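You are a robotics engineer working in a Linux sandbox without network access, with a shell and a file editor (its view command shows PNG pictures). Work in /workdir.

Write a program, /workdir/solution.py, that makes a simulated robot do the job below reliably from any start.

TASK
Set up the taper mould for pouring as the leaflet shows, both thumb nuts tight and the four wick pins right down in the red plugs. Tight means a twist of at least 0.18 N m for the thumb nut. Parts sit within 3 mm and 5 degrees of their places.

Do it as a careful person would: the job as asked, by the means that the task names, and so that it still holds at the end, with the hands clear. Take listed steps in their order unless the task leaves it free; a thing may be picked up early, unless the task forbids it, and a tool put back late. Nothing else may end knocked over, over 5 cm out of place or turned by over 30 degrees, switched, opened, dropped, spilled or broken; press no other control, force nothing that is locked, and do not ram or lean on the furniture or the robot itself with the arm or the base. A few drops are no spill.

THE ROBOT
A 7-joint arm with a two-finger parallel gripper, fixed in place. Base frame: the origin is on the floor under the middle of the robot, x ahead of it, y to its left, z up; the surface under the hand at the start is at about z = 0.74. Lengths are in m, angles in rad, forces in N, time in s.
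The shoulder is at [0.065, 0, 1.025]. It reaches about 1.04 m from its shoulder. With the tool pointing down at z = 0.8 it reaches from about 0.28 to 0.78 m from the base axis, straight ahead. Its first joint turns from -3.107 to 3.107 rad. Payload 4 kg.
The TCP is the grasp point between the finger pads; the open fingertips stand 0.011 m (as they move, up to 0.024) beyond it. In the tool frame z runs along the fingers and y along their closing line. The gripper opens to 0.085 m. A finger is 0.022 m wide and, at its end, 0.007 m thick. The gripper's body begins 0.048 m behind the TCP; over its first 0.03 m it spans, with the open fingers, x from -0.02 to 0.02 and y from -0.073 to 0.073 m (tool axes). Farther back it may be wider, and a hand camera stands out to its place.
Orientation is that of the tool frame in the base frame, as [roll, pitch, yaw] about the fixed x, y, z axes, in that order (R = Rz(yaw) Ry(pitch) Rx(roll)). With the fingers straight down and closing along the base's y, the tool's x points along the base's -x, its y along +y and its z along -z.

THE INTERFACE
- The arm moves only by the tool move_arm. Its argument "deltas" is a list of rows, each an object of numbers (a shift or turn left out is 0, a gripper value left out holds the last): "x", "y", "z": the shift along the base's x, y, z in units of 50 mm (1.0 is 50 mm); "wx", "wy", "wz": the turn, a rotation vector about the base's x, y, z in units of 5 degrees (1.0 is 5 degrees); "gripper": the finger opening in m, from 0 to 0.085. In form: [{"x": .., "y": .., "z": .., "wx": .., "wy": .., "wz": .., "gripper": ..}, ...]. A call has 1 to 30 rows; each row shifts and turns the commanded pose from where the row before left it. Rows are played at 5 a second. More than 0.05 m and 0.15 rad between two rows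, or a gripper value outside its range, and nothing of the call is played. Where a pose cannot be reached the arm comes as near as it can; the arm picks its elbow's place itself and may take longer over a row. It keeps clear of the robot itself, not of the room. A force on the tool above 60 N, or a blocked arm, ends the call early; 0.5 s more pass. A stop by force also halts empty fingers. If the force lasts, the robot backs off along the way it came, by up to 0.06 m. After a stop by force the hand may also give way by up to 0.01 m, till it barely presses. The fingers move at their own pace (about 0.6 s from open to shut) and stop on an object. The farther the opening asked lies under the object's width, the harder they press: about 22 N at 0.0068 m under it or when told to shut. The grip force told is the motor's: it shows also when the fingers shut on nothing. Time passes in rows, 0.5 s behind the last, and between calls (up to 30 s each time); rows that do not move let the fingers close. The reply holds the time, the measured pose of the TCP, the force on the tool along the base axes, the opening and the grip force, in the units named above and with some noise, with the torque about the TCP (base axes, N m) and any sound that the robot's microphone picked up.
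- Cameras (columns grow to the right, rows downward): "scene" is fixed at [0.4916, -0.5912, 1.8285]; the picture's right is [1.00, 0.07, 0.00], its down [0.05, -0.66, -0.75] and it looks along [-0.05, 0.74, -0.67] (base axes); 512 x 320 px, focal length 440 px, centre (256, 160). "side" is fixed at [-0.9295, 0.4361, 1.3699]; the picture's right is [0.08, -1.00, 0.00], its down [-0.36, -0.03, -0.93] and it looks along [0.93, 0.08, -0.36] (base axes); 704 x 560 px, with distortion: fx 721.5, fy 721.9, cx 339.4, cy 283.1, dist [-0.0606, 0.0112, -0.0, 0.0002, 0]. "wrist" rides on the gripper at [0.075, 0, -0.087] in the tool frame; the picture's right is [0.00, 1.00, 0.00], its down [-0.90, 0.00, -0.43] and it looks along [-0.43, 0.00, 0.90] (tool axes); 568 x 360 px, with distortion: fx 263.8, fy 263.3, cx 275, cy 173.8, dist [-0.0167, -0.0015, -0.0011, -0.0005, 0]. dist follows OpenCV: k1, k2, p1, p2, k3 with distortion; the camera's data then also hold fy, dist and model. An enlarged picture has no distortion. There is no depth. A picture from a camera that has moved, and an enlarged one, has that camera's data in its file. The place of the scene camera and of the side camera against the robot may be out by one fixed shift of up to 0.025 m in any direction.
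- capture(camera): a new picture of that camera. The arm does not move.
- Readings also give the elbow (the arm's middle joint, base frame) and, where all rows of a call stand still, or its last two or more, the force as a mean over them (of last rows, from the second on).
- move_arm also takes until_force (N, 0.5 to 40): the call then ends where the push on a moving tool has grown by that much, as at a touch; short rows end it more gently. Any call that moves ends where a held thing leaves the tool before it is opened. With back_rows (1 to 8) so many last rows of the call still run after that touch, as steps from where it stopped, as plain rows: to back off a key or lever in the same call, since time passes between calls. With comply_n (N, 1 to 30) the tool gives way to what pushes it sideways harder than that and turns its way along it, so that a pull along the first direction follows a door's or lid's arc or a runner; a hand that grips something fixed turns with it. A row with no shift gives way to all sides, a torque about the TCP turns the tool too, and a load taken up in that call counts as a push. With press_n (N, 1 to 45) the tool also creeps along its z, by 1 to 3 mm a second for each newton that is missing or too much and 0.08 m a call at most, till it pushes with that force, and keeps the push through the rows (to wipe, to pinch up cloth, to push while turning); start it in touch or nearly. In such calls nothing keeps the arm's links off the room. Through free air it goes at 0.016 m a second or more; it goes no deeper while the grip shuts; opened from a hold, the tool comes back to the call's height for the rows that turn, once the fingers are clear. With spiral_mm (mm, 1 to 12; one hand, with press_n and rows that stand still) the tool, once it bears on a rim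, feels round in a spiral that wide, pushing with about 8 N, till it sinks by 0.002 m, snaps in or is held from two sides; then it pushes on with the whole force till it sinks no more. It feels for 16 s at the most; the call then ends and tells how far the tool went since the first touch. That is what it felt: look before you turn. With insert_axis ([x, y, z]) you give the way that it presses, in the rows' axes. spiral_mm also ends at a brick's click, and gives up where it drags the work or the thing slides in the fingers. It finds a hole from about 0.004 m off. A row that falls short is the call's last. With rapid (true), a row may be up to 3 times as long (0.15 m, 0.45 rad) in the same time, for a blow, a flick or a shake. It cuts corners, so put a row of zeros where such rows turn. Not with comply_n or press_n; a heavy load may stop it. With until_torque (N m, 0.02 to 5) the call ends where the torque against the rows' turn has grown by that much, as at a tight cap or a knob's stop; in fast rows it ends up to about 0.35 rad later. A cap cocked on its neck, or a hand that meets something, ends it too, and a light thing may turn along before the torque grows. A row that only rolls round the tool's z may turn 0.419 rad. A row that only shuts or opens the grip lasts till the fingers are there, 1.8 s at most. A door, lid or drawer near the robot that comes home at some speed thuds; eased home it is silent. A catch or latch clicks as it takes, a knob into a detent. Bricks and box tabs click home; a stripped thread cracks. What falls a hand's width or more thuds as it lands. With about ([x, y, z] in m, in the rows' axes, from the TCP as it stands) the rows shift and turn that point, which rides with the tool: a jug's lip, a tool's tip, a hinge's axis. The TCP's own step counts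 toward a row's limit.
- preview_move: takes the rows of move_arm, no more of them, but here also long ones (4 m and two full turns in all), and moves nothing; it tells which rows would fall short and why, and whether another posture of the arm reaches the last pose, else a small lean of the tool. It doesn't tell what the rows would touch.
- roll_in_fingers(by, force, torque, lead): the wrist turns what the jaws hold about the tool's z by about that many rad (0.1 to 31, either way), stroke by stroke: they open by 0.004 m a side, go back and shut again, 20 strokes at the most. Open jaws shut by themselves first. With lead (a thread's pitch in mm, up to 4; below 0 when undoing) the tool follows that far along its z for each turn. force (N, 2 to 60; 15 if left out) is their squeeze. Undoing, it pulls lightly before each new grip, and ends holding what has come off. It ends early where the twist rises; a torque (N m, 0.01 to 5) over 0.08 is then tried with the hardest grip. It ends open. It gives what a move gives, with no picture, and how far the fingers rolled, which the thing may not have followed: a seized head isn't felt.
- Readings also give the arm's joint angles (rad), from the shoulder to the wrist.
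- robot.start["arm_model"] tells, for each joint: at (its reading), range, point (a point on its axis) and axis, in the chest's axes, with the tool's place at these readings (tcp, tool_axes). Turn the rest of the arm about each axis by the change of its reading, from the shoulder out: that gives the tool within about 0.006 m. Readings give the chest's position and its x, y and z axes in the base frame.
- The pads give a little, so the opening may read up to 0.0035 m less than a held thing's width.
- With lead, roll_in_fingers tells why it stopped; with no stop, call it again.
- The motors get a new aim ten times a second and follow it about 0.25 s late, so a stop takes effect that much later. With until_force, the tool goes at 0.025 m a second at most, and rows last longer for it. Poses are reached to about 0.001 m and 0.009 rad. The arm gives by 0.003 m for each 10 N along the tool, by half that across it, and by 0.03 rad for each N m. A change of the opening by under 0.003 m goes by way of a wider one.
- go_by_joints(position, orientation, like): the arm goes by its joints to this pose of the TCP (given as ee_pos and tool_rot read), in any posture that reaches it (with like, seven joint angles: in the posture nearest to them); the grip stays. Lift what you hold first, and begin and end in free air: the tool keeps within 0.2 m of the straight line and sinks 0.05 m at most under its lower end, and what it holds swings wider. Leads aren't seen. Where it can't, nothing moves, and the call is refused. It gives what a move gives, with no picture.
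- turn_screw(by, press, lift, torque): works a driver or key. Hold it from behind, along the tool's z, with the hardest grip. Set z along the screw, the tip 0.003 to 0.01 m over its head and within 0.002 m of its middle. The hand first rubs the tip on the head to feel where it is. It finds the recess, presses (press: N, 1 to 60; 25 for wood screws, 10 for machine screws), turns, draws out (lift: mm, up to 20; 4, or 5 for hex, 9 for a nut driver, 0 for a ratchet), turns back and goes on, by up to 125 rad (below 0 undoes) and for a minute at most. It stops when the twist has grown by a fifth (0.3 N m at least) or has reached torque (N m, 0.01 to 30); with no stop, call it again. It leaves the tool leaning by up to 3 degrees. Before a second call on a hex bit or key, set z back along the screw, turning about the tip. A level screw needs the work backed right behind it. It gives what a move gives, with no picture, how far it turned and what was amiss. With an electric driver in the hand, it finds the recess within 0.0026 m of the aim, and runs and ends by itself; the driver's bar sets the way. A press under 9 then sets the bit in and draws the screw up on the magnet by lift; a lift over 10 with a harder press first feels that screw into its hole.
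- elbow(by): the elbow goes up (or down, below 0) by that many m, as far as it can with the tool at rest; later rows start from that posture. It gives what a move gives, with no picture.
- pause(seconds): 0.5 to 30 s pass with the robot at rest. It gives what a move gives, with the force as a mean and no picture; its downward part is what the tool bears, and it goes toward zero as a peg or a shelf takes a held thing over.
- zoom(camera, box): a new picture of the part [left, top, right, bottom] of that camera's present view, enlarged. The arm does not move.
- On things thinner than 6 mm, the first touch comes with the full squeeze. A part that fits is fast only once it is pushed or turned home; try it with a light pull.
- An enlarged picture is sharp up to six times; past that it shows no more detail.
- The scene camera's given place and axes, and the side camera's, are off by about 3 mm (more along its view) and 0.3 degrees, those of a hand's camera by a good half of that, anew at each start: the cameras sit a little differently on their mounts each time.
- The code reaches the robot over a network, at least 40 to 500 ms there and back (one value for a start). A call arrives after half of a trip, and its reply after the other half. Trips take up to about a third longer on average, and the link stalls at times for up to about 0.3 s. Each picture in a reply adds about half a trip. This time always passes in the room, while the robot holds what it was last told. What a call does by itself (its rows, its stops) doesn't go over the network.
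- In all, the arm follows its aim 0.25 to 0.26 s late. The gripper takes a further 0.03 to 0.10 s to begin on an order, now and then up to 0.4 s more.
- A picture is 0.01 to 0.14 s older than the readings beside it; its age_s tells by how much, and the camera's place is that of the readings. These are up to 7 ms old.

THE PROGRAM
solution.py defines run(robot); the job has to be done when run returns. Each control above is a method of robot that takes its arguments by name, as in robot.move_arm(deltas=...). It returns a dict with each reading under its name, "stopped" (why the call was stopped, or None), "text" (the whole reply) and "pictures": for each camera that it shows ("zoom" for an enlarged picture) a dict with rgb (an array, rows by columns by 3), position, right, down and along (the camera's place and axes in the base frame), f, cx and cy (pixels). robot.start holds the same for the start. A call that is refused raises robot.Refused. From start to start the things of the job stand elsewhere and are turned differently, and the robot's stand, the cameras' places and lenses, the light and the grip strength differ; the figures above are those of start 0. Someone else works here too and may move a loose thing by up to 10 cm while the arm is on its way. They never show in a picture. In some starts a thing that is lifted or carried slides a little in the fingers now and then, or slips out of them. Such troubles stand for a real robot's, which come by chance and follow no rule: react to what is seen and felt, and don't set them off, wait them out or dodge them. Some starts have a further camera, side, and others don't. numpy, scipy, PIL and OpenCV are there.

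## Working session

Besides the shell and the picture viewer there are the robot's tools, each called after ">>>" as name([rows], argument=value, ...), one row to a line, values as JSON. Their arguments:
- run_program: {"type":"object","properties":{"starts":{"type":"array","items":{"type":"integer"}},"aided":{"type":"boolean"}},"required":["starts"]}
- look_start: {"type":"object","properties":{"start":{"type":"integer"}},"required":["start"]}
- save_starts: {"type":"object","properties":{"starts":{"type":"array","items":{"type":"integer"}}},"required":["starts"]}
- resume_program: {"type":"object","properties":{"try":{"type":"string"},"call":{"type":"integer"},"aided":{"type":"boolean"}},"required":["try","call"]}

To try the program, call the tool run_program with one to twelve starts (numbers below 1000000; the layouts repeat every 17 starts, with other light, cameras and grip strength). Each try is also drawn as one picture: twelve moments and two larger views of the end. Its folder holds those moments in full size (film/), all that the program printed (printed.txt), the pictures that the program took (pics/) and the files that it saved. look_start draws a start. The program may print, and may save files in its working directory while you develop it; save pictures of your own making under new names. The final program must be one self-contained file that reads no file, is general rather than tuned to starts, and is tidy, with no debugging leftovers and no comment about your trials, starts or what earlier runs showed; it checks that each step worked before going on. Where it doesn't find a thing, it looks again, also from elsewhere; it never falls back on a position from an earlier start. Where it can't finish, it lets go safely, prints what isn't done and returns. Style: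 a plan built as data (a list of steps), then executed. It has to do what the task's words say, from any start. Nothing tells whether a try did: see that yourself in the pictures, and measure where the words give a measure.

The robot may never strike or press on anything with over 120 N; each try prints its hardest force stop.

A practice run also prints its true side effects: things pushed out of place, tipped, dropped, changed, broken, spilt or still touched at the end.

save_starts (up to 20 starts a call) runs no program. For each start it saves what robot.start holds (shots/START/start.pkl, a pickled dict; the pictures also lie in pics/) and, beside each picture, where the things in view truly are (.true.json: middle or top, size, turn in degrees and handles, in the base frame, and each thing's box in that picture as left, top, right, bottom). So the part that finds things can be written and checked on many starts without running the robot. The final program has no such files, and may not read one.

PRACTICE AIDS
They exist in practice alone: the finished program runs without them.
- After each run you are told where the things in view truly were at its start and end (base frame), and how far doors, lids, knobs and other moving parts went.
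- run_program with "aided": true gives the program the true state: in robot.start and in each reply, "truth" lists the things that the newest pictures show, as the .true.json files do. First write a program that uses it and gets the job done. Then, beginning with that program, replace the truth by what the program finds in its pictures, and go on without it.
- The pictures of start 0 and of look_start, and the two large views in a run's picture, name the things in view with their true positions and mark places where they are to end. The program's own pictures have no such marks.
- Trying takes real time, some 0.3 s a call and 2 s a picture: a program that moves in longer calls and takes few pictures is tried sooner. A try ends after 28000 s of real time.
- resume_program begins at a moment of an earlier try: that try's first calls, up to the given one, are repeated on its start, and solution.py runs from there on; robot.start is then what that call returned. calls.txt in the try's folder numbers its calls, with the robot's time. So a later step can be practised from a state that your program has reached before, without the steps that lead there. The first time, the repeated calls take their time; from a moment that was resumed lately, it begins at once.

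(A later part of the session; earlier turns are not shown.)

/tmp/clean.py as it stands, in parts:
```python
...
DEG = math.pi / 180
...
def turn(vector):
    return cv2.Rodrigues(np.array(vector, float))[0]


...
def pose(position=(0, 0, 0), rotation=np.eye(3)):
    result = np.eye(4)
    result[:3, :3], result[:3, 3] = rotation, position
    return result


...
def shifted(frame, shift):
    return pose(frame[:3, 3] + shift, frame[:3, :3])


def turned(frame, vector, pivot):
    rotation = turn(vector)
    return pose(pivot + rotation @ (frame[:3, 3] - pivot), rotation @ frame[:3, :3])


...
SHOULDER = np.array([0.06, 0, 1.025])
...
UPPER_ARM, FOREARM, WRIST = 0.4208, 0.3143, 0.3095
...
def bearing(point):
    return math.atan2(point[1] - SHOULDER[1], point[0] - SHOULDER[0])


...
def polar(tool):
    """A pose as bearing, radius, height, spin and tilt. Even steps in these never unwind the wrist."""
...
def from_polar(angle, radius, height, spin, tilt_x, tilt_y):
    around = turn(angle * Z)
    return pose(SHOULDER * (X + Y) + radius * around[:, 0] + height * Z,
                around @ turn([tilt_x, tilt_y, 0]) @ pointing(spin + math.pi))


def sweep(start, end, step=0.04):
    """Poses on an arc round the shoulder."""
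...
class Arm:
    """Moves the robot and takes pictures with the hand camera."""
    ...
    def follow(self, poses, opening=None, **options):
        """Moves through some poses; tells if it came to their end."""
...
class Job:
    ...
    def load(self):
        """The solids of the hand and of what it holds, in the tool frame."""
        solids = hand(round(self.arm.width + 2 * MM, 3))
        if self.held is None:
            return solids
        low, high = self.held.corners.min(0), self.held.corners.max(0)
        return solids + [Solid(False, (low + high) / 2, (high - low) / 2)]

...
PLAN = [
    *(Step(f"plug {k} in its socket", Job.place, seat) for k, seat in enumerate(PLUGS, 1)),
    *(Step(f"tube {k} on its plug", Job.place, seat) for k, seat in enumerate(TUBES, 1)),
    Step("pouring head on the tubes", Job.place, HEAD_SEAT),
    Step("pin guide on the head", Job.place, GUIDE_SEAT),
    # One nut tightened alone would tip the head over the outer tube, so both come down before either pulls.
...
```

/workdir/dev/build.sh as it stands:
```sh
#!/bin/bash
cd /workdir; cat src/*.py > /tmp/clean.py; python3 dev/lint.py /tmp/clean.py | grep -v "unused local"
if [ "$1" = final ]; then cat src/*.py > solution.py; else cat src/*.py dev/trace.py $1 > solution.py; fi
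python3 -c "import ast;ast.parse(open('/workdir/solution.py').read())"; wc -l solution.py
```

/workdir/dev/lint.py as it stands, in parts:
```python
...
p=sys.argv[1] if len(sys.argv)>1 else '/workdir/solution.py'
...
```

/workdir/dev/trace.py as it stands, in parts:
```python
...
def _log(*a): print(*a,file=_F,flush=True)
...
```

```bash
cd /workdir && grep "joints \[" runs/032_start164/trace.txt | sed -e 's/.*| clock//' | cut -c1-500; for f in runs/02[58]*/trace.txt; do echo -n "${f:5:12} "; grep -m1 "#1 " $f | cut -c1-110; done; python3 - <<'E'
import pickle,glob
for f in sorted(glob.glob('shots/*/start.pkl'),key=lambda f:int(f.split('/')[1])):
    s=pickle.load(open(f,'rb')); print(f.split('/')[1],s['ee_pos'],s['joint angles'],s['elbow'],'side' in s['pictures'], s['pictures']['scene']['position'])
E
```

```text
: 0.0 / ee_pos: [-0.0102, 0.3763, 1.0875] / tool_rot: [3.141, 0.0, -3.142] / wrist_force: [0.0, -0.5, 0.2] / moment: [0.02, -0.01, 0.0] / gripper_width: 0.0852 / grip_force: 0.1 / joint angles: [1.646, 0.175, -0.129, 1.532, 0.023, 1.435, 1.367] / elbow: [0.0589, 0.0738, 1.437] / chest position: [0.0002, -0.0003, 1.0249] / chest axes: [[1.0, 0.0002, 0.0], [-0.0002, 1.0, 0.0], [0.0, 0.0, 1.0]]
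: 1.0 / ee_pos: [-0.0099, 0.376, 1.0966] / tool_rot: [3.14, 0.0, -3.142] / wrist_force: [-0.4, 1.3, -0.2] / moment: [0.01, 0.01, -0.01] / gripper_width: 0.0852 / grip_force: 0.1 / joint angles: [1.644, 0.171, -0.131, 1.508, 0.023, 1.463, 1.367] / elbow: [0.06, 0.0696, 1.4414] / out of reach, approached as far as the arm can: row 1 (row 1: the arm would meet the robot's body; short by 0.018 m and 0.0 rad) / joint
: 2.5 / ee_pos: [-0.0113, 0.3768, 1.0963] / tool_rot: [-3.142, 0.0, 3.133] / wrist_force: [0.1, 0.4, -0.5] / moment: [-0.03, -0.03, 0.01] / gripper_width: 0.0852 / grip_force: 0.0 / joint angles: [1.648, 0.175, -0.131, 1.504, 0.023, 1.464, 1.354] / elbow: [0.0609, 0.072, 1.4363] / out of reach, approached as far as the arm can: row 3 (row 3: the arm would meet the robot's body; short by 0.007 m and 0.087 rad) / 
: 3.7 / ee_pos: [-0.0112, 0.3768, 1.0964] / tool_rot: [-3.142, 0.0, 3.133] / wrist_force: [0.4, 0.3, 0.1] / moment: [0.01, -0.04, 0.01] / gripper_width: 0.0852 / grip_force: 0.0 / joint angles: [1.648, 0.175, -0.131, 1.504, 0.023, 1.464, 1.354] / elbow: [0.0609, 0.072, 1.4363] / out of reach, approached as far as the arm can: row 1 (row 1: the arm would meet the robot's body; short by 0.013 m and 0.0 rad) / join
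: 4.9 / ee_pos: [-0.0112, 0.3768, 1.0964] / tool_rot: [-3.142, 0.0, 3.133] / wrist_force: [0.7, -0.2, -0.3] / moment: [0.01, -0.01, -0.01] / gripper_width: 0.0852 / grip_force: 0.1 / joint angles: [1.648, 0.175, -0.131, 1.504, 0.023, 1.464, 1.354] / elbow: [0.0609, 0.072, 1.4363] / out of reach, approached as far as the arm can: row 1 (row 1: the arm would meet the robot's body; short by 0.017 m and 0.0 rad) / j
: 7.4 / ee_pos: [-0.0112, 0.3768, 1.0964] / tool_rot: [-3.142, 0.0, 3.133] / wrist_force: [-0.1, 0.0, -0.4] / moment: [0.0, -0.03, -0.03] / gripper_width: 0.0852 / grip_force: 0.1 / joint angles: [1.648, 0.175, -0.131, 1.504, 0.023, 1.464, 1.354] / elbow: [0.0609, 0.072, 1.4363] / out of reach, approached as far as the arm can: row 3 (row 3: the arm would meet the robot's body; short by 0.007 m and 0.105 rad) / 
025_start140    #1 t1 move[4]  p [  291.8   353.8  1140.7] F [-0.7  0.5 -0.1] w85.3 j2 0.3 j3 -0.0 j7 2.1 
025_start141    #1 t2 move[4]  p [  460.3   288.0  1139.4] F [-0.9  0.9 -0.9] w85.2 j2 0.5 j3 -0.2 j7 2.4 
025_start142    #1 t1 move[3]  p [  481.6   255.5  1140.6] F [-0.5 -1.0 -0.8] w85.0 j2 0.5 j3 -0.4 j7 2.5 
025_start143    #1 t2 move[4]  p [  279.5   365.4  1140.8] F [-0.1 -0.5 -0.2] w85.1 j2 0.3 j3 -0.1 j7 2.1 
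025_start144    #1 t1 move[2]  p [ 432.2 -155.3 1140.6] F [-0.1 -0.7 -0.6] w85.0 j2 0.2 j3 0.5 j7 -2.6 
025_start145    #1 t1 move[3]  p [  363.1   281.7  1140.1] F [ 0.4 -0.8  0.1] w84.9 j2 0.2 j3 -0.1 j7 2.4 
025_start146    #1 t1 move[3]  p [ 418.6 -189.7 1140.0] F [-0.3  0.8 -0.1] w85.3 j2 0.2 j3 0.7 j7 -2.5 
025_start147    #1 t1 move[2]  p [ -77.3  367.9 1138.2] F [ 0.2 -0.9  0.7] w84.8 j2 0.4 j3 -1.1 j7 0.9 
025_start148    #1 t1 move[3]  p [  285.4   359.9  1140.4] F [ 0.0 -0.6 -0.1] w85.0 j2 0.3 j3 -0.0 j7 2.1 
025_start149    #1 t1 move[4]  p [  493.8   170.7  1140.0] F [-0.4  0.3 -0.9] w85.3 j2 0.5 j3 -0.7 j7 2.5 
025_start150    #1 t2 move[4]  p [  482.3   249.3  1141.2] F [ 0.5 -0.3  0.6] w85.4 j2 0.5 j3 -0.5 j7 2.5 
025_start151    #1 t1 move[3]  p [  452.0    84.8  1141.0] F [-0.1 -0.6  0.4] w85.1 j2 0.3 j3 -0.9 j7 2.7 
028_start152    #1 t1 move[3]  p [  446.8   297.9  1140.0] F [-0.4  0.1  0.9] w85.4 j2 0.4 j3 -0.2 j7 2.4 
028_start153    #1 t1 move[3]  p [  248.3   343.4  1139.7] F [ 0.0  0.2  0.0] w85.0 j2 0.2 j3 -0.1 j7 2.1 
028_start154    #1 t2 move[5]  p [  426.3   171.7  1140.5] F [-0.9 -0.5  0.1] w85.3 j2 0.3 j3 -0.7 j7 2.5 
028_start155    #1 t1 move[2]  p [  444.8   156.4  1140.0] F [ 0.3  0.7 -1.0] w85.1 j2 0.3 j3 -0.8 j7 2.5 
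028_start156    #1 t2 move[5]  p [  410.1   160.0  1142.2] F [ 1.1 -0.6 -0.8] w85.2 j2 0.2 j3 -0.6 j7 2.6 
028_start157    #1 t1 move[3]  p [  425.5   173.2  1140.9] F [ 0.2 -0.8 -0.1] w85.2 j2 0.3 j3 -0.6 j7 2.6 
028_start158    #1 t1 move[4]  p [ 533.0  -64.7 1141.6] F [ 0.3  0.1  0.4] w84.8 j2 0.6 j3 1.4 j7 -2.5 
028_start159    #1 t1 move[4]  p [  357.9   306.6  1140.4] F [ 0.2 -0.1  0.5] w85.1 j2 0.3 j3 -0.0 j7 2.3 
028_start160    #1 t1 move[3]  p [  434.4    48.1  1140.7] F [ 0.3 -0.4 -0.8] w85.1 j2 0.5 j3 -1.5 j7 2.5 
028_start161    #1 t1 move[3]  p [  404.0   128.0  1139.6] F [-0.8 -0.7 -0.5] w85.1 j2 0.2 j3 -0.8 j7 2.6 
028_start162    #1 t1 move[3]  p [  439.2   136.5  1140.5] F [ 0.8  0.4 -0.3] w85.0 j2 0.4 j3 -1.1 j7 2.5 
028_start163    #1 t1 move[2]  p [ 458.5  -19.9 1139.1] F [ 0.4  0.3  0.4] w85.2 j2 0.5 j3 1.7 j7 -2.5 
0 [0.0826, 0.4521, 1.0622] [1.484, 0.346, -0.052, 1.384, 0.019, 1.412, 1.606] [0.0765, 0.1405, 1.421] True [ 0.4916 -0.5912  1.8285]
1 [0.3101, 0.325, 1.0887] [0.906, 0.236, -0.009, 1.45, 0.002, 1.457, 2.227] [0.1261, 0.0732, 1.4334] True [ 0.279  -0.4831  1.6822]
2 [0.4873, 0.0279, 1.0487] [-0.667, 0.552, -1.216, 1.475, 0.517, 1.471, 2.59] [0.2257, -0.1427, 1.3838] True [-0.0243  0.8516  1.4765]
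3 [0.4577, -0.0466, 1.1017] [0.831, 0.557, 1.63, 1.473, -0.559, 1.684, -2.403] [0.2229, 0.1583, 1.3789] True [0.1456 0.9152 1.3908]
4 [0.4905, 0.0962, 1.0358] [-0.457, 0.559, -1.129, 1.464, 0.504, 1.436, 2.463] [0.2532, -0.1045, 1.3844] True [-0.3312  0.6658  1.6275]
5 [0.4172, 0.194, 1.0896] [0.009, 0.288, -0.665, 1.443, 0.178, 1.471, 2.47] [0.1773, -0.0063, 1.4312] True [-0.1042 -0.7922  1.6332]
6 [0.2698, 0.2619, 1.1175] [0.869, 0.052, -0.024, 1.576, 0.002, 1.513, 2.248] [0.0764, 0.0116, 1.4462] True [-0.0202 -0.8522  1.7418]
7 [0.1074, 0.4247, 1.0644] [1.431, 0.284, -0.035, 1.461, 0.01, 1.396, 1.676] [0.0806, 0.1187, 1.4303] True [ 0.4874 -0.3465  1.6885]
8 [0.462, 0.286, 1.0266] [0.45, 0.476, -0.274, 1.316, 0.127, 1.365, 2.421] [0.2365, 0.0772, 1.3986] True [ 0.2216 -0.7146  1.5116]
9 [0.335, 0.315, 1.0507] [0.859, 0.269, 0.012, 1.527, -0.003, 1.346, 2.295] [0.1377, 0.0821, 1.4286] True [-0.3389  0.6802  1.3875]
10 [0.4796, -0.2556, 1.0418] [-0.175, 0.482, 0.621, 1.312, -0.276, 1.433, -2.361] [0.2557, -0.0437, 1.3977] True [-0.0286 -0.7289  1.4318]
11 [0.3191, 0.331, 1.0375] [0.894, 0.283, -0.014, 1.553, 0.003, 1.307, 2.234] [0.1342, 0.0882, 1.427] True [-0.451   0.5943  1.5912]
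12 [0.4361, 0.0138, 1.0476] [2.175, -0.714, 1.405, 1.689, 0.702, 1.59, 2.335] [0.226, -0.2154, 1.3482] True [-0.1253  0.8645  1.8536]
13 [0.5133, 0.0303, 1.0112] [-0.609, 0.649, -1.192, 1.477, 0.604, 1.422, 2.541] [0.2577, -0.1519, 1.3648] True [0.1905 0.7559 1.4675]
14 [-0.0707, 0.4261, 1.077] [1.555, 0.361, -0.464, 1.354, 0.161, 1.461, 1.131] [0.0679, 0.1466, 1.4194] True [ 0.3811 -0.1845  1.6948]
15 [0.4368, 0.0584, 1.088] [2.285, -0.611, 1.459, 1.569, 0.607, 1.635, 2.337] [0.2256, -0.1721, 1.3716] True [-0.0061  0.5973  1.7057]
16 [0.4877, -0.0971, 1.0776] [0.599, 0.634, 1.527, 1.417, -0.635, 1.67, -2.293] [0.2782, 0.1326, 1.3604] True [0.116  0.7637 1.4734]
17 [0.4321, 0.3295, 1.0513] [0.723, 0.456, 0.002, 1.248, 0.0, 1.436, 2.421] [0.2032, 0.1207, 1.4021] True [ 0.3647 -0.3709  1.5584]
18 [0.4215, 0.072, 1.1194] [-0.759, 0.447, -1.475, 1.457, 0.447, 1.63, 2.463] [0.18, -0.1299, 1.409] True [0.1315 0.8905 1.4805]
22 [0.3931, 0.183, 1.1101] [-0.009, 0.209, -0.646, 1.463, 0.129, 1.511, 2.508] [0.144, -0.0093, 1.4346] True [ 0.0156 -0.6023  1.898 ]
32 [0.4105, 0.2073, 1.0824] [0.068, 0.288, -0.63, 1.461, 0.169, 1.447, 2.442] [0.1772, 0.0002, 1.4303] True [ 0.0678 -0.7982  1.8563]
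34 [0.1008, 0.4113, 1.0862] [1.421, 0.246, -0.063, 1.445, 0.016, 1.45, 1.658] [0.079, 0.0979, 1.4332] True [ 0.6709 -0.6621  1.6875]
35 [0.4278, 0.1684, 1.084] [0.026, 0.265, -0.536, 1.466, 0.136, 1.447, 2.58] [0.1664, -0.0047, 1.4335] True [ 0.0904 -0.4298  1.6321]
39 [0.1671, 0.4283, 1.0538] [1.318, 0.323, -0.009, 1.443, 0.002, 1.377, 1.815] [0.0992, 0.1301, 1.4246] True [-0.1712 -0.793   1.6143]
49 [0.2948, 0.353, 1.0727] [0.977, 0.272, -0.005, 1.452, 0.002, 1.417, 2.159] [0.1296, 0.0892, 1.4288] True [ 0.1829 -0.5815  1.6047]
164 [-0.0102, 0.3763, 1.0875] [1.646, 0.175, -0.129, 1.532, 0.023, 1.435, 1.367] [0.0589, 0.0738, 1.437] True [ 0.5279 -0.2449  1.4978]
1000 [0.2459, 0.2847, 1.1178] [0.988, 0.063, 0.0, 1.564, 0.0, 1.515, 2.154] [0.0798, 0.0183, 1.446] True [-0.4167  0.7512  1.5288]
1001 [0.4361, -0.1459, 1.0569] [0.194, 0.265, 0.749, 1.578, -0.185, 1.372, -2.567] [0.1764, 0.018, 1.4299] True [0.1713 0.6556 1.7606]
1002 [0.4781, 0.2264, 1.0258] [0.197, 0.459, -0.471, 1.382, 0.208, 1.349, 2.468] [0.2415, 0.0323, 1.4029] True [-0.367   1.1861  1.8929]
1003 [0.1509, 0.3443, 1.0953] [1.302, 0.106, -0.007, 1.588, 0.0, 1.449, 1.833] [0.0779, 0.0396, 1.4427] True [ 0.4065 -0.3916  1.5286]
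```

View /workdir/runs/030_start164/pics/000_side.png

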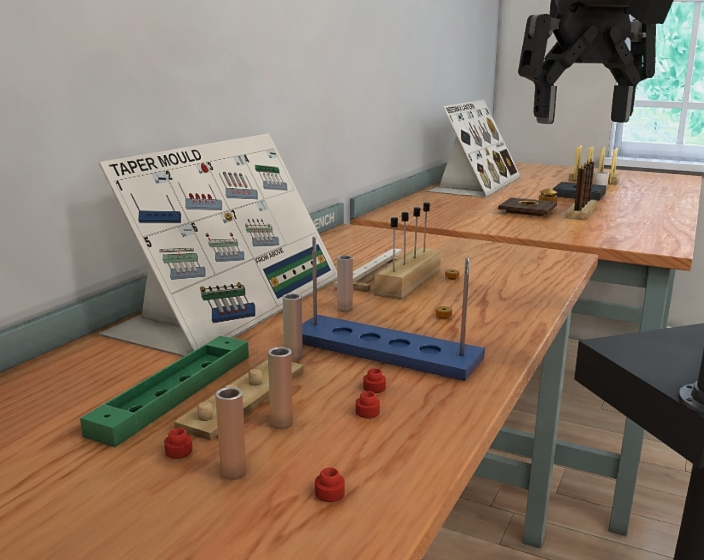

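```bash
cd /workdir && python3 - <<'E'
from PIL import Image
ims=[Image.open(f'shots/{s}/pics/000_{c}.png').convert('RGB').resize((560,350)) for s in (164,1003,14) for c in ('scene','wrist','side')]
M=Image.new('RGB',(1680,1050))
for k,i in enumerate(ims): M.paste(i,(k%3*560,k//3*350))
M.save('/tmp/m.png')
E
```

```text
(no output)
```

View /tmp/m.png

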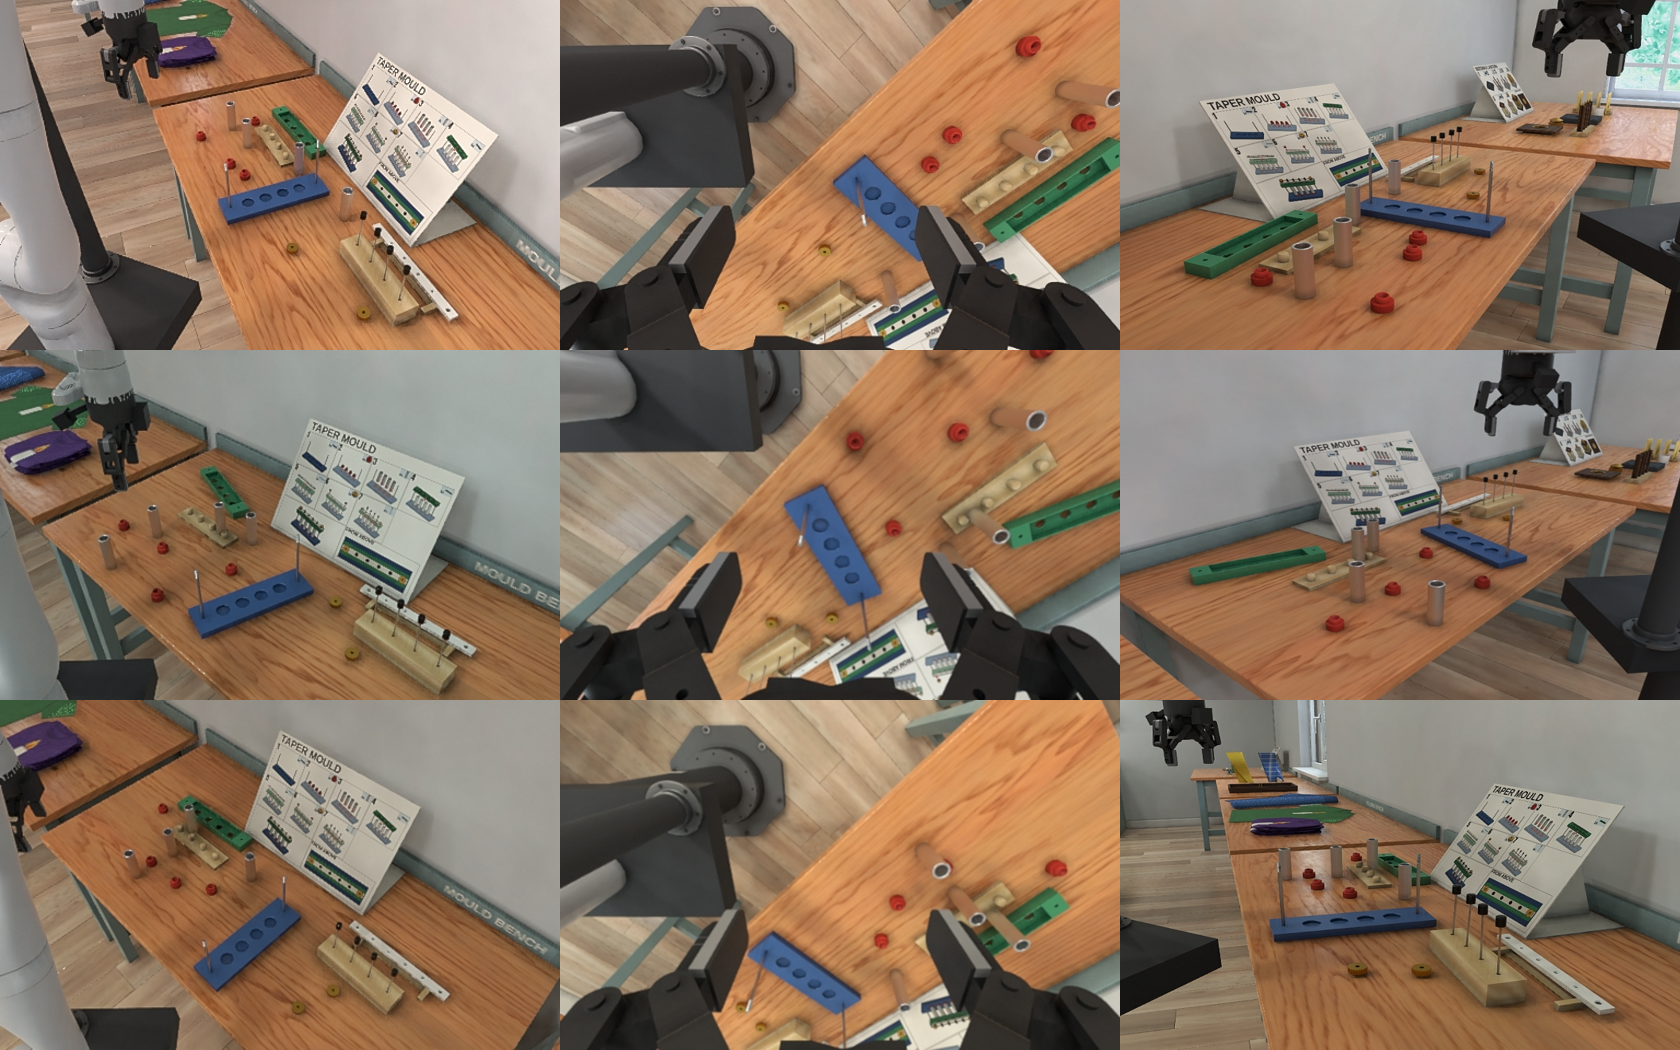

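```bash
cd /workdir && cat > dev/exp4.py <<'E'

# ---- experiment ----
_nt=Arm.note
def _note(a,r,aim=None):
    _log('      joints',np.array(r['joint angles'])*10,'elbow',r.get('elbow'),'aim',None if aim is None else aim[:3,3]*1e3,[l for l in r['text'].split('\n') if 'reach' in l],[k for k in r if 'reach' in k]); return _nt(a,r,aim)
Arm.note=_note
def work(j,done):
    a=j.arm; R=a.robot._r; p=polar(a.tool)
    def go(*q): return a.follow(sweep(a.tool,from_polar(*q)))
    go(p[0],0.56,1.08,p[3],0,0); go(p[0],0.56,1.08,0,0,0)
    for b in (60,30,0,-30): go(b*DEG,0.56,1.08,0,0,0)
    b=bearing(a.tool[:3,3]); ax=turn(b*Z)@Y
    w=a.tool[:3,3]-WRIST*a.tool[:3,2]; t0=a.tool
    a.follow([shifted(turned(t0,-k*DEG*ax,w),-0.22*min(1,k/120)*Z) for k in range(6,205,6)])
    r=R.capture(camera='wrist')
    t0=a.tool
    a.follow([turned(t0,k*DEG*Z,SHOULDER) for k in range(4,70,4)])
    r=R.capture(camera='wrist')
    done.update(PLAN); raise TimeoutError
E
dev/build.sh dev/exp4.py
```

```text
2223 solution.py
```

>>> run_program(starts=[164,1003,14], aided=true)

```text
start 164: the program ran to its end; ended at 31 s after 11 calls; force stops 0; side effects: none; picture: runs/033_start164/film.png
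truly, at the start (base frame, m): mould base middle [0.217, 0.504, 0.817], turned 44.0 degrees; tip plug middle [0.031, 0.807, 0.752], turned 116.0 degrees; tip plug middle [-0.087, 0.674, 0.752], turned 77.0 degrees; tip plug middle [0.054, 0.586, 0.752], turned -28.0 degrees; tip plug middle [0.111, 0.557, 0.752], turned -168.0 degrees; mould tube middle [0.235, 0.634, 0.785], turned 91.0 degrees; mould tube middle [0.058, 0.689, 0.785], turned -156.0 degrees; mould tube middle [0.397, 0.507, 0.785], turned -14.0 degrees; mould tube middle [-0.024, 0.757, 0.785], turned -27.0 degrees; pouring head middle [0.172, 0.801, 0.752], turned -43.0 degrees; pin guide middle [0.568, 0.402, 0.756], turned -45.0 degrees; wick pin middle [0.452, 0.4, 0.812], turned -44.0 degrees; wick pin middle [0.487, 0.365, 0.812], turned -44.0 degrees; wick pin middle [0.521, 0.33, 0.812], turned -44.0 degrees; wick pin middle [0.556, 0.295, 0.812], turned -44.0 degrees; thumb nut middle [0.315, 0.365, 0.747], turned -17.0 degrees
truly, at the end (base frame, m): mould base middle [0.217, 0.504, 0.817], turned 44.0 degrees; tip plug middle [0.031, 0.807, 0.752], turned 116.0 degrees; tip plug middle [-0.087, 0.674, 0.752], turned 77.0 degrees; tip plug middle [0.054, 0.586, 0.752], turned -28.0 degrees; tip plug middle [0.111, 0.557, 0.752], turned -168.0 degrees; mould tube middle [0.235, 0.634, 0.785], turned 91.0 degrees; mould tube middle [0.058, 0.689, 0.785], turned -156.0 degrees; mould tube middle [0.397, 0.507, 0.785], turned -14.0 degrees; mould tube middle [-0.024, 0.757, 0.785], turned -27.0 degrees; pouring head middle [0.172, 0.801, 0.752], turned -43.0 degrees; pin guide middle [0.568, 0.402, 0.756], turned -45.0 degrees; wick pin middle [0.452, 0.4, 0.812], turned -44.0 degrees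; wick pin middle [0.487, 0.365, 0.812], turned -44.0 degrees; wick pin middle [0.521, 0.33, 0.812], turned -44.0 degrees; wick pin middle [0.556, 0.295, 0.812], turned -44.0 degrees; thumb nut middle [0.315, 0.365, 0.747], turned -17.0 degrees
TIME CAP
calls 9 real 20 cpu 1

start 1003: the program ran to its end; ended at 29 s after 11 calls; force stops 0; side effects: none; picture: runs/033_start1003/film.png
truly, at the start (base frame, m): mould base middle [0.357, 0.356, 0.817], turned -153.0 degrees; tip plug middle [0.009, 0.647, 0.752], turned -180.0 degrees; tip plug middle [0.129, 0.548, 0.752], turned -19.0 degrees; tip plug middle [0.306, 0.462, 0.752], turned 130.0 degrees; tip plug middle [0.144, 0.383, 0.752], turned 47.0 degrees; mould tube middle [0.105, 0.61, 0.785], turned 169.0 degrees; mould tube middle [0.273, 0.606, 0.795], turned -19.0 degrees; mould tube middle [0.013, 0.492, 0.785], turned 99.0 degrees; mould tube middle [0.354, 0.572, 0.785], turned -52.0 degrees; pouring head middle [0.265, 0.803, 0.752], turned 116.0 degrees; pin guide middle [0.7, 0.291, 0.756], turned -45.0 degrees; wick pin middle [0.605, 0.262, 0.812], turned -48.0 degrees; wick pin middle [0.638, 0.225, 0.812], turned -48.0 degrees; wick pin middle [0.669, 0.188, 0.812], turned -48.0 degrees; wick pin middle [0.703, 0.151, 0.812], turned -48.0 degrees; thumb nut middle [0.541, 0.347, 0.747], turned 99.0 degrees
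truly, at the end (base frame, m): mould base middle [0.357, 0.356, 0.817], turned -153.0 degrees; tip plug middle [0.009, 0.647, 0.752], turned -180.0 degrees; tip plug middle [0.129, 0.548, 0.752], turned -19.0 degrees; tip plug middle [0.306, 0.462, 0.752], turned 130.0 degrees; tip plug middle [0.144, 0.383, 0.752], turned 47.0 degrees; mould tube middle [0.105, 0.61, 0.785], turned 169.0 degrees; mould tube middle [0.273, 0.606, 0.795], turned -19.0 degrees; mould tube middle [0.013, 0.492, 0.785], turned 99.0 degrees; mould tube middle [0.354, 0.572, 0.785], turned -52.0 degrees; pouring head middle [0.265, 0.803, 0.752], turned 116.0 degrees; pin guide middle [0.7, 0.291, 0.756], turned -45.0 degrees; wick pin middle [0.605, 0.262, 0.812], turned -48.0 degrees; wick pin middle [0.638, 0.225, 0.812], turned -48.0 degrees; wick pin middle [0.669, 0.188, 0.812], turned -48.0 degrees; wick pin middle [0.703, 0.151, 0.812], turned -48.0 degrees; thumb nut middle [0.541, 0.347, 0.747], turned 99.0 degrees
TIME CAP
calls 9 real 18 cpu 1

start 14: the program ran to its end; ended at 28 s after 11 calls; force stops 0; side effects: none; picture: runs/033_start14/film.png
truly, at the start (base frame, m): mould base middle [0.32, 0.371, 0.817], turned -136.0 degrees; tip plug middle [0.051, 0.829, 0.752], turned -7.0 degrees; tip plug middle [0.049, 0.623, 0.752], turned -66.0 degrees; tip plug middle [0.124, 0.549, 0.752], turned 77.0 degrees; tip plug middle [0.218, 0.527, 0.752], turned -131.0 degrees; mould tube middle [0.016, 0.582, 0.785], turned -48.0 degrees; mould tube middle [0.319, 0.568, 0.785], turned 56.0 degrees; mould tube middle [0.151, 0.738, 0.795], turned -156.0 degrees; mould tube middle [0.104, 0.656, 0.785], turned 122.0 degrees; pouring head middle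 [0.207, 0.766, 0.752], turned -43.0 degrees; pin guide middle [0.657, 0.317, 0.756], turned -46.0 degrees; wick pin middle [0.514, 0.336, 0.812], turned -46.0 degrees; wick pin middle [0.548, 0.3, 0.812], turned -46.0 degrees; wick pin middle [0.58, 0.263, 0.812], turned -46.0 degrees; wick pin middle [0.615, 0.227, 0.812], turned -46.0 degrees; thumb nut middle [0.427, 0.207, 0.747], turned -72.0 degrees
truly, at the end (base frame, m): mould base middle [0.32, 0.371, 0.817], turned -136.0 degrees; tip plug middle [0.051, 0.829, 0.752], turned -7.0 degrees; tip plug middle [0.049, 0.623, 0.752], turned -66.0 degrees; tip plug middle [0.124, 0.549, 0.752], turned 77.0 degrees; tip plug middle [0.218, 0.527, 0.752], turned -131.0 degrees; mould tube middle [0.016, 0.582, 0.785], turned -48.0 degrees; mould tube middle [0.319, 0.568, 0.785], turned 56.0 degrees; mould tube middle [0.151, 0.738, 0.795], turned -156.0 degrees; mould tube middle [0.104, 0.656, 0.785], turned 122.0 degrees; pouring head middle [0.207, 0.766, 0.752], turned -43.0 degrees; pin guide middle [0.657, 0.317, 0.756], turned -46.0 degrees; wick pin middle [0.514, 0.336, 0.812], turned -46.0 degrees; wick pin middle [0.548, 0.3, 0.812], turned -46.0 degrees; wick pin middle [0.58, 0.263, 0.812], turned -46.0 degrees; wick pin middle [0.615, 0.227, 0.812], turned -46.0 degrees; thumb nut middle [0.427, 0.207, 0.747], turned -72.0 degrees
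TIME CAP
calls 9 real 19 cpu 1
```

```bash
cd /workdir && dev/build.sh final; d=$(ls -d runs/*_start164 | tail -1); n=${d:5:3}; grep joints $d/trace.txt | cut -c1-330; ls $d/pics; python3 - <<E
from PIL import Image
import glob
M=Image.new('RGB',(1136,1080))
for r,s in enumerate((164,1003,14)):
    for c,f in enumerate(sorted(glob.glob(f'runs/${n}_start{s}/pics/*wrist.png'))[1:3]): M.paste(Image.open(f).convert('RGB'),(c*568,r*360))
M.save('/tmp/m.png')
E
```

```text
2101 solution.py
      joints [16.5  1.8 -1.3 15.3  0.2 14.4 13.7] elbow [0.0589, 0.0738, 1.437] aim None [] []
      joints [16.5  2.6 -1.4 14.3  0.4 14.6 13.6] elbow [0.057, 0.1066, 1.4334] aim [ -42.7  550.5 1080.0] ["out of reach, approached as far as the arm can: row 2 (row 2: the arm would meet the robot's body; short by 0.035 m and 0.0 rad)"] ['out of reach, approached as far as the arm can']
      joints [16.5  2.6 -1.4 14.3  0.4 14.6 13.5] elbow [0.0583, 0.1056, 1.4297] aim [ -42.7  550.5 1080.0] [] []
      joints [12.1  6.3  3.9  8.8 -2.3 16.6  1.3] elbow [0.156, 0.2325, 1.361] aim [  340.0   485.0  1080.0] [] []
      joints [ 7.4  6.5  5.2  8.8 -3.0 16.8  1.8] elbow [0.2531, 0.1666, 1.3565] aim [  545.0   280.0  1080.0] [] []
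      joints [ 2.5  6.6  6.2  8.8 -3.6 16.9  2.1] elbow [0.3136, 0.056, 1.3545] aim [  620.0     0.0  1080.0] [] []
      joints [-2.1  6.8  7.6  8.9 -4.5 17.0  2.6] elbow [0.3194, -0.0636, 1.3491] aim [ 545.0 -280.0 1080.0] [] []
      joints [-10.0  10.2 -10.5  13.2   8.2 -17.7   5.7] elbow [0.2433, -0.3052, 1.2508] aim [ 572.6 -296.2 1476.7] [] []
      joints [-10.7  11.8 -13.6  13.3  14.3 -19.7   8.0] elbow [0.2382, -0.3426, 1.1921] aim [ 435.6 -217.0 1451.6] [] []
      joints [  1.2  13.1 -15.8  13.1  16.2 -18.0   8.0] elbow [0.4599, 0.0357, 1.139] aim [  401.2   266.1  1450.2] [] []
000_scene.json
000_scene.png
000_side.json
000_side.png
000_wrist.json
000_wrist.png
012_wrist.json
012_wrist.png
015_wrist.json
015_wrist.png
```

View /tmp/m.png

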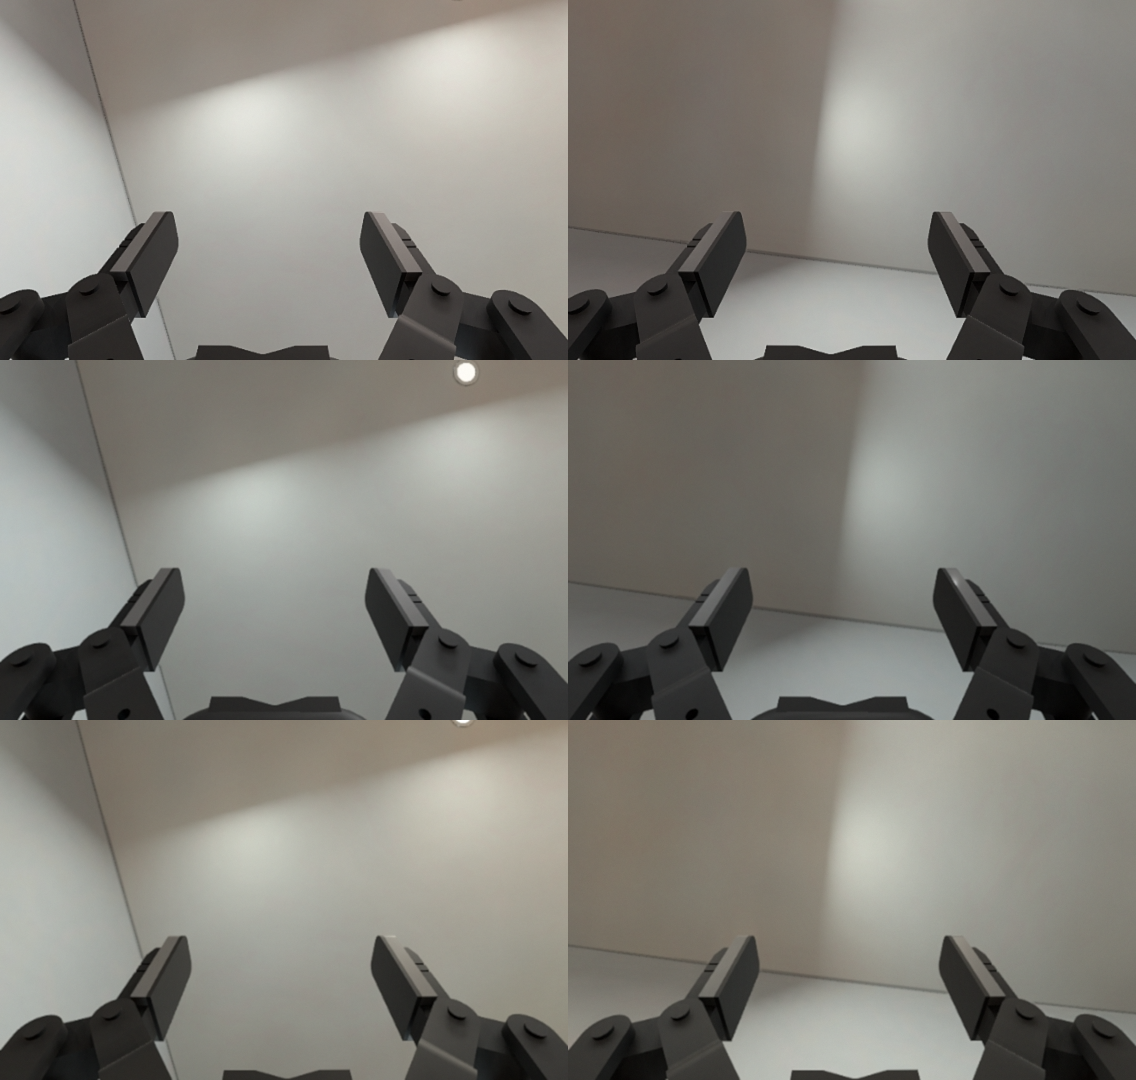

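```bash
cd /workdir && python3 - <<'E'
s=open('dev/exp4.py').read()
i=s.index("    r=R.capture(camera='wrist')")
s=s[:i]+'''    t0=a.tool; a.follow([t0@pose(rotation=turn(k*DEG*Z)) for k in range(6,181,6)])
    r=R.capture(camera='wrist')
    t0=a.tool; a.follow([turned(t0,k*DEG*Z,SHOULDER) for k in range(4,70,4)])
    r=R.capture(camera='wrist')
    t0=a.tool; a.follow([t0@pose(rotation=turn(-k*DEG*Z)) for k in range(6,61,6)])
    r=R.capture(camera='wrist')
    done.update(PLAN); raise TimeoutError
'''
s=s.replace("    b=bearing(a.tool","""    t1=a.tool
    go(-30*DEG,0.5,1.2,0,0,0); b=bearing(a.tool[:3,3]); ax=turn(b*Z)@Y; w=a.tool[:3,3]-WRIST*a.tool[:3,2]; t0=a.tool
    a.follow([shifted(turned(t0,k*DEG*turn(b*Z)@X,w),-0.2*k/90*Z) for k in range(6,91,6)]); R.capture(camera='wrist')
    t2=a.tool; w=a.tool[:3,3]-WRIST*a.tool[:3,2]; a.follow([turned(t2,k*DEG*Z/8,w)@pose(rotation=turn(k*DEG*Z)) for k in range(6,181,6)]); R.capture(camera='wrist')
    a.follow([turned(t2,k*DEG*Z/8,w)@pose(rotation=turn(k*DEG*Z)) for k in range(174,-1,-6)])
    a.go(t0); a.go(t1)
    b=bearing(a.tool""",1)
open('dev/exp4.py','w').write(s)
E
dev/build.sh dev/exp4.py
```

```text
2231 solution.py
```

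>>> run_program(starts=[164,14], aided=true)

```text
start 164: the program ran to its end; ended at 73 s after 25 calls; force stops 0; side effects: none; picture: runs/034_start164/film.png
truly, at the start (base frame, m): mould base middle [0.217, 0.504, 0.817], turned 44.0 degrees; tip plug middle [0.031, 0.807, 0.752], turned 116.0 degrees; tip plug middle [-0.087, 0.674, 0.752], turned 77.0 degrees; tip plug middle [0.054, 0.586, 0.752], turned -28.0 degrees; tip plug middle [0.111, 0.557, 0.752], turned -168.0 degrees; mould tube middle [0.235, 0.634, 0.785], turned 91.0 degrees; mould tube middle [0.058, 0.689, 0.785], turned -156.0 degrees; mould tube middle [0.397, 0.507, 0.785], turned -14.0 degrees; mould tube middle [-0.024, 0.757, 0.785], turned -27.0 degrees; pouring head middle [0.172, 0.801, 0.752], turned -43.0 degrees; pin guide middle [0.568, 0.402, 0.756], turned -45.0 degrees; wick pin middle [0.452, 0.4, 0.812], turned -44.0 degrees; wick pin middle [0.487, 0.365, 0.812], turned -44.0 degrees; wick pin middle [0.521, 0.33, 0.812], turned -44.0 degrees; wick pin middle [0.556, 0.295, 0.812], turned -44.0 degrees; thumb nut middle [0.315, 0.365, 0.747], turned -17.0 degrees
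truly, at the end (base frame, m): mould base middle [0.217, 0.504, 0.817], turned 44.0 degrees; tip plug middle [0.031, 0.807, 0.752], turned 116.0 degrees; tip plug middle [-0.087, 0.674, 0.752], turned 77.0 degrees; tip plug middle [0.054, 0.586, 0.752], turned -28.0 degrees; tip plug middle [0.111, 0.557, 0.752], turned -168.0 degrees; mould tube middle [0.235, 0.634, 0.785], turned 91.0 degrees; mould tube middle [0.058, 0.689, 0.785], turned -156.0 degrees; mould tube middle [0.397, 0.507, 0.785], turned -14.0 degrees; mould tube middle [-0.024, 0.757, 0.785], turned -27.0 degrees; pouring head middle [0.172, 0.801, 0.752], turned -43.0 degrees; pin guide middle [0.568, 0.402, 0.756], turned -45.0 degrees; wick pin middle [0.452, 0.4, 0.812], turned -44.0 degrees; wick pin middle [0.487, 0.365, 0.812], turned -44.0 degrees; wick pin middle [0.521, 0.33, 0.812], turned -44.0 degrees; wick pin middle [0.556, 0.295, 0.812], turned -44.0 degrees; thumb nut middle [0.315, 0.365, 0.747], turned -17.0 degrees
TIME CAP
calls 20 real 56 cpu 1

start 14: the program ran to its end; ended at 66 s after 25 calls; force stops 0; side effects: none; picture: runs/034_start14/film.png
truly, at the start (base frame, m): mould base middle [0.32, 0.371, 0.817], turned -136.0 degrees; tip plug middle [0.051, 0.829, 0.752], turned -7.0 degrees; tip plug middle [0.049, 0.623, 0.752], turned -66.0 degrees; tip plug middle [0.124, 0.549, 0.752], turned 77.0 degrees; tip plug middle [0.218, 0.527, 0.752], turned -131.0 degrees; mould tube middle [0.016, 0.582, 0.785], turned -48.0 degrees; mould tube middle [0.319, 0.568, 0.785], turned 56.0 degrees; mould tube middle [0.151, 0.738, 0.795], turned -156.0 degrees; mould tube middle [0.104, 0.656, 0.785], turned 122.0 degrees; pouring head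 middle [0.207, 0.766, 0.752], turned -43.0 degrees; pin guide middle [0.657, 0.317, 0.756], turned -46.0 degrees; wick pin middle [0.514, 0.336, 0.812], turned -46.0 degrees; wick pin middle [0.548, 0.3, 0.812], turned -46.0 degrees; wick pin middle [0.58, 0.263, 0.812], turned -46.0 degrees; wick pin middle [0.615, 0.227, 0.812], turned -46.0 degrees; thumb nut middle [0.427, 0.207, 0.747], turned -72.0 degrees
truly, at the end (base frame, m): mould base middle [0.32, 0.371, 0.817], turned -136.0 degrees; tip plug middle [0.051, 0.829, 0.752], turned -7.0 degrees; tip plug middle [0.049, 0.623, 0.752], turned -66.0 degrees; tip plug middle [0.124, 0.549, 0.752], turned 77.0 degrees; tip plug middle [0.218, 0.527, 0.752], turned -131.0 degrees; mould tube middle [0.016, 0.582, 0.785], turned -48.0 degrees; mould tube middle [0.319, 0.568, 0.785], turned 56.0 degrees; mould tube middle [0.151, 0.738, 0.795], turned -156.0 degrees; mould tube middle [0.104, 0.656, 0.785], turned 122.0 degrees; pouring head middle [0.207, 0.766, 0.752], turned -43.0 degrees; pin guide middle [0.657, 0.317, 0.756], turned -46.0 degrees; wick pin middle [0.514, 0.336, 0.812], turned -46.0 degrees; wick pin middle [0.548, 0.3, 0.812], turned -46.0 degrees; wick pin middle [0.58, 0.263, 0.812], turned -46.0 degrees; wick pin middle [0.615, 0.227, 0.812], turned -46.0 degrees; thumb nut middle [0.427, 0.207, 0.747], turned -72.0 degrees
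TIME CAP
calls 20 real 54 cpu 1
```

```bash
cd /workdir && dev/build.sh final; d=$(ls -d runs/*_start164 | tail -1); n=${d:5:3}; grep joints $d/trace.txt | cut -c1-250 | tail -12; python3 - <<E
from PIL import Image
import glob
M=Image.new('RGB',(568*3,360*2))
for r,s in enumerate((164,14)):
    F=sorted(glob.glob(f'runs/${n}_start{s}/pics/*wrist.png')); print(F)
    for c,f in enumerate(F[2:5]): M.paste(Image.open(f).convert('RGB'),(c*568,r*360))
M.save('/tmp/m.png')
E
```

```text
2101 solution.py
      joints [ -5.6   4.9  -0.5  13.7 -14.4  19.1 -27.3] elbow [0.2248, -0.1079, 1.3956] aim [  537.9    57.4  1308.0] [] []
      joints [ -5.6   4.9  -0.5  13.6 -14.4  19.2 -28.4] elbow [0.225, -0.1079, 1.3985] aim [  533.9    58.0  1308.0] [] []
      joints [ -5.5   4.9  -0.5  13.6 -15.4  15.6   1.8] elbow [0.225, -0.1079, 1.3985] aim [  644.7    21.0  1308.0] [] []
      joints [ -5.5   4.9  -0.5  13.7 -15.5  15.5   2.8] elbow [0.225, -0.1088, 1.396] aim [  648.2    19.0  1308.0] [] []
      joints [-3.7  5.2  3.8  6.8 -2.0 19.7  1.1] elbow [0.2536, -0.0827, 1.3873] aim [ 493.1 -249.5 1199.1] [] []
      joints [-3.5  6.4  4.1  8.8 -2.4 16.6  1.4] elbow [0.2953, -0.0945, 1.3627] aim [ 545.2 -280.1 1080.2] [] []
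      joints [ -7.9   8.3  -5.1  13.3   3.9 -19.6   2.8] elbow [0.2717, -0.2204, 1.308] aim [ 573.3 -295.8 1476.0] [] []
      joints [-10.5  11.2 -12.6  13.2  13.4 -20.5   7.7] elbow [0.2396, -0.3297, 1.213] aim [ 436.2 -216.8 1450.6] [] []
      joints [-10.7  13.0 -15.7  13.2  16.0 -18.1 -22.3] elbow [0.2436, -0.3595, 1.1458] aim [ 435.5 -217.7 1450.8] [] []
      joints [-10.7  13.0 -15.6  13.1  16.0 -18.1 -23.4] elbow [0.2457, -0.3548, 1.1466] aim [ 435.5 -217.7 1450.8] [] []
      joints [  1.2  13.3 -16.2  13.1  16.5 -17.7 -23.5] elbow [0.4654, 0.0364, 1.1313] aim [  402.2   266.9  1450.9] [] []
      joints [  1.3  13.4 -16.3  13.1  16.6 -17.6 -13.0] elbow [0.4658, 0.039, 1.1246] aim [  401.5   266.6  1451.3] [] []
['runs/034_start164/pics/000_wrist.png', 'runs/034_start164/pics/012_wrist.png', 'runs/034_start164/pics/016_wrist.png', 'runs/034_start164/pics/029_wrist.png', 'runs/034_start164/pics/032_wrist.png', 'runs/034_start164/pics/034_wrist.png']
['runs/034_start14/pics/000_wrist.png', 'runs/034_start14/pics/012_wrist.png', 'runs/034_start14/pics/016_wrist.png', 'runs/034_start14/pics/029_wrist.png', 'runs/034_start14/pics/032_wrist.png', 'runs/034_start14/pics/034_wrist.png']
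```

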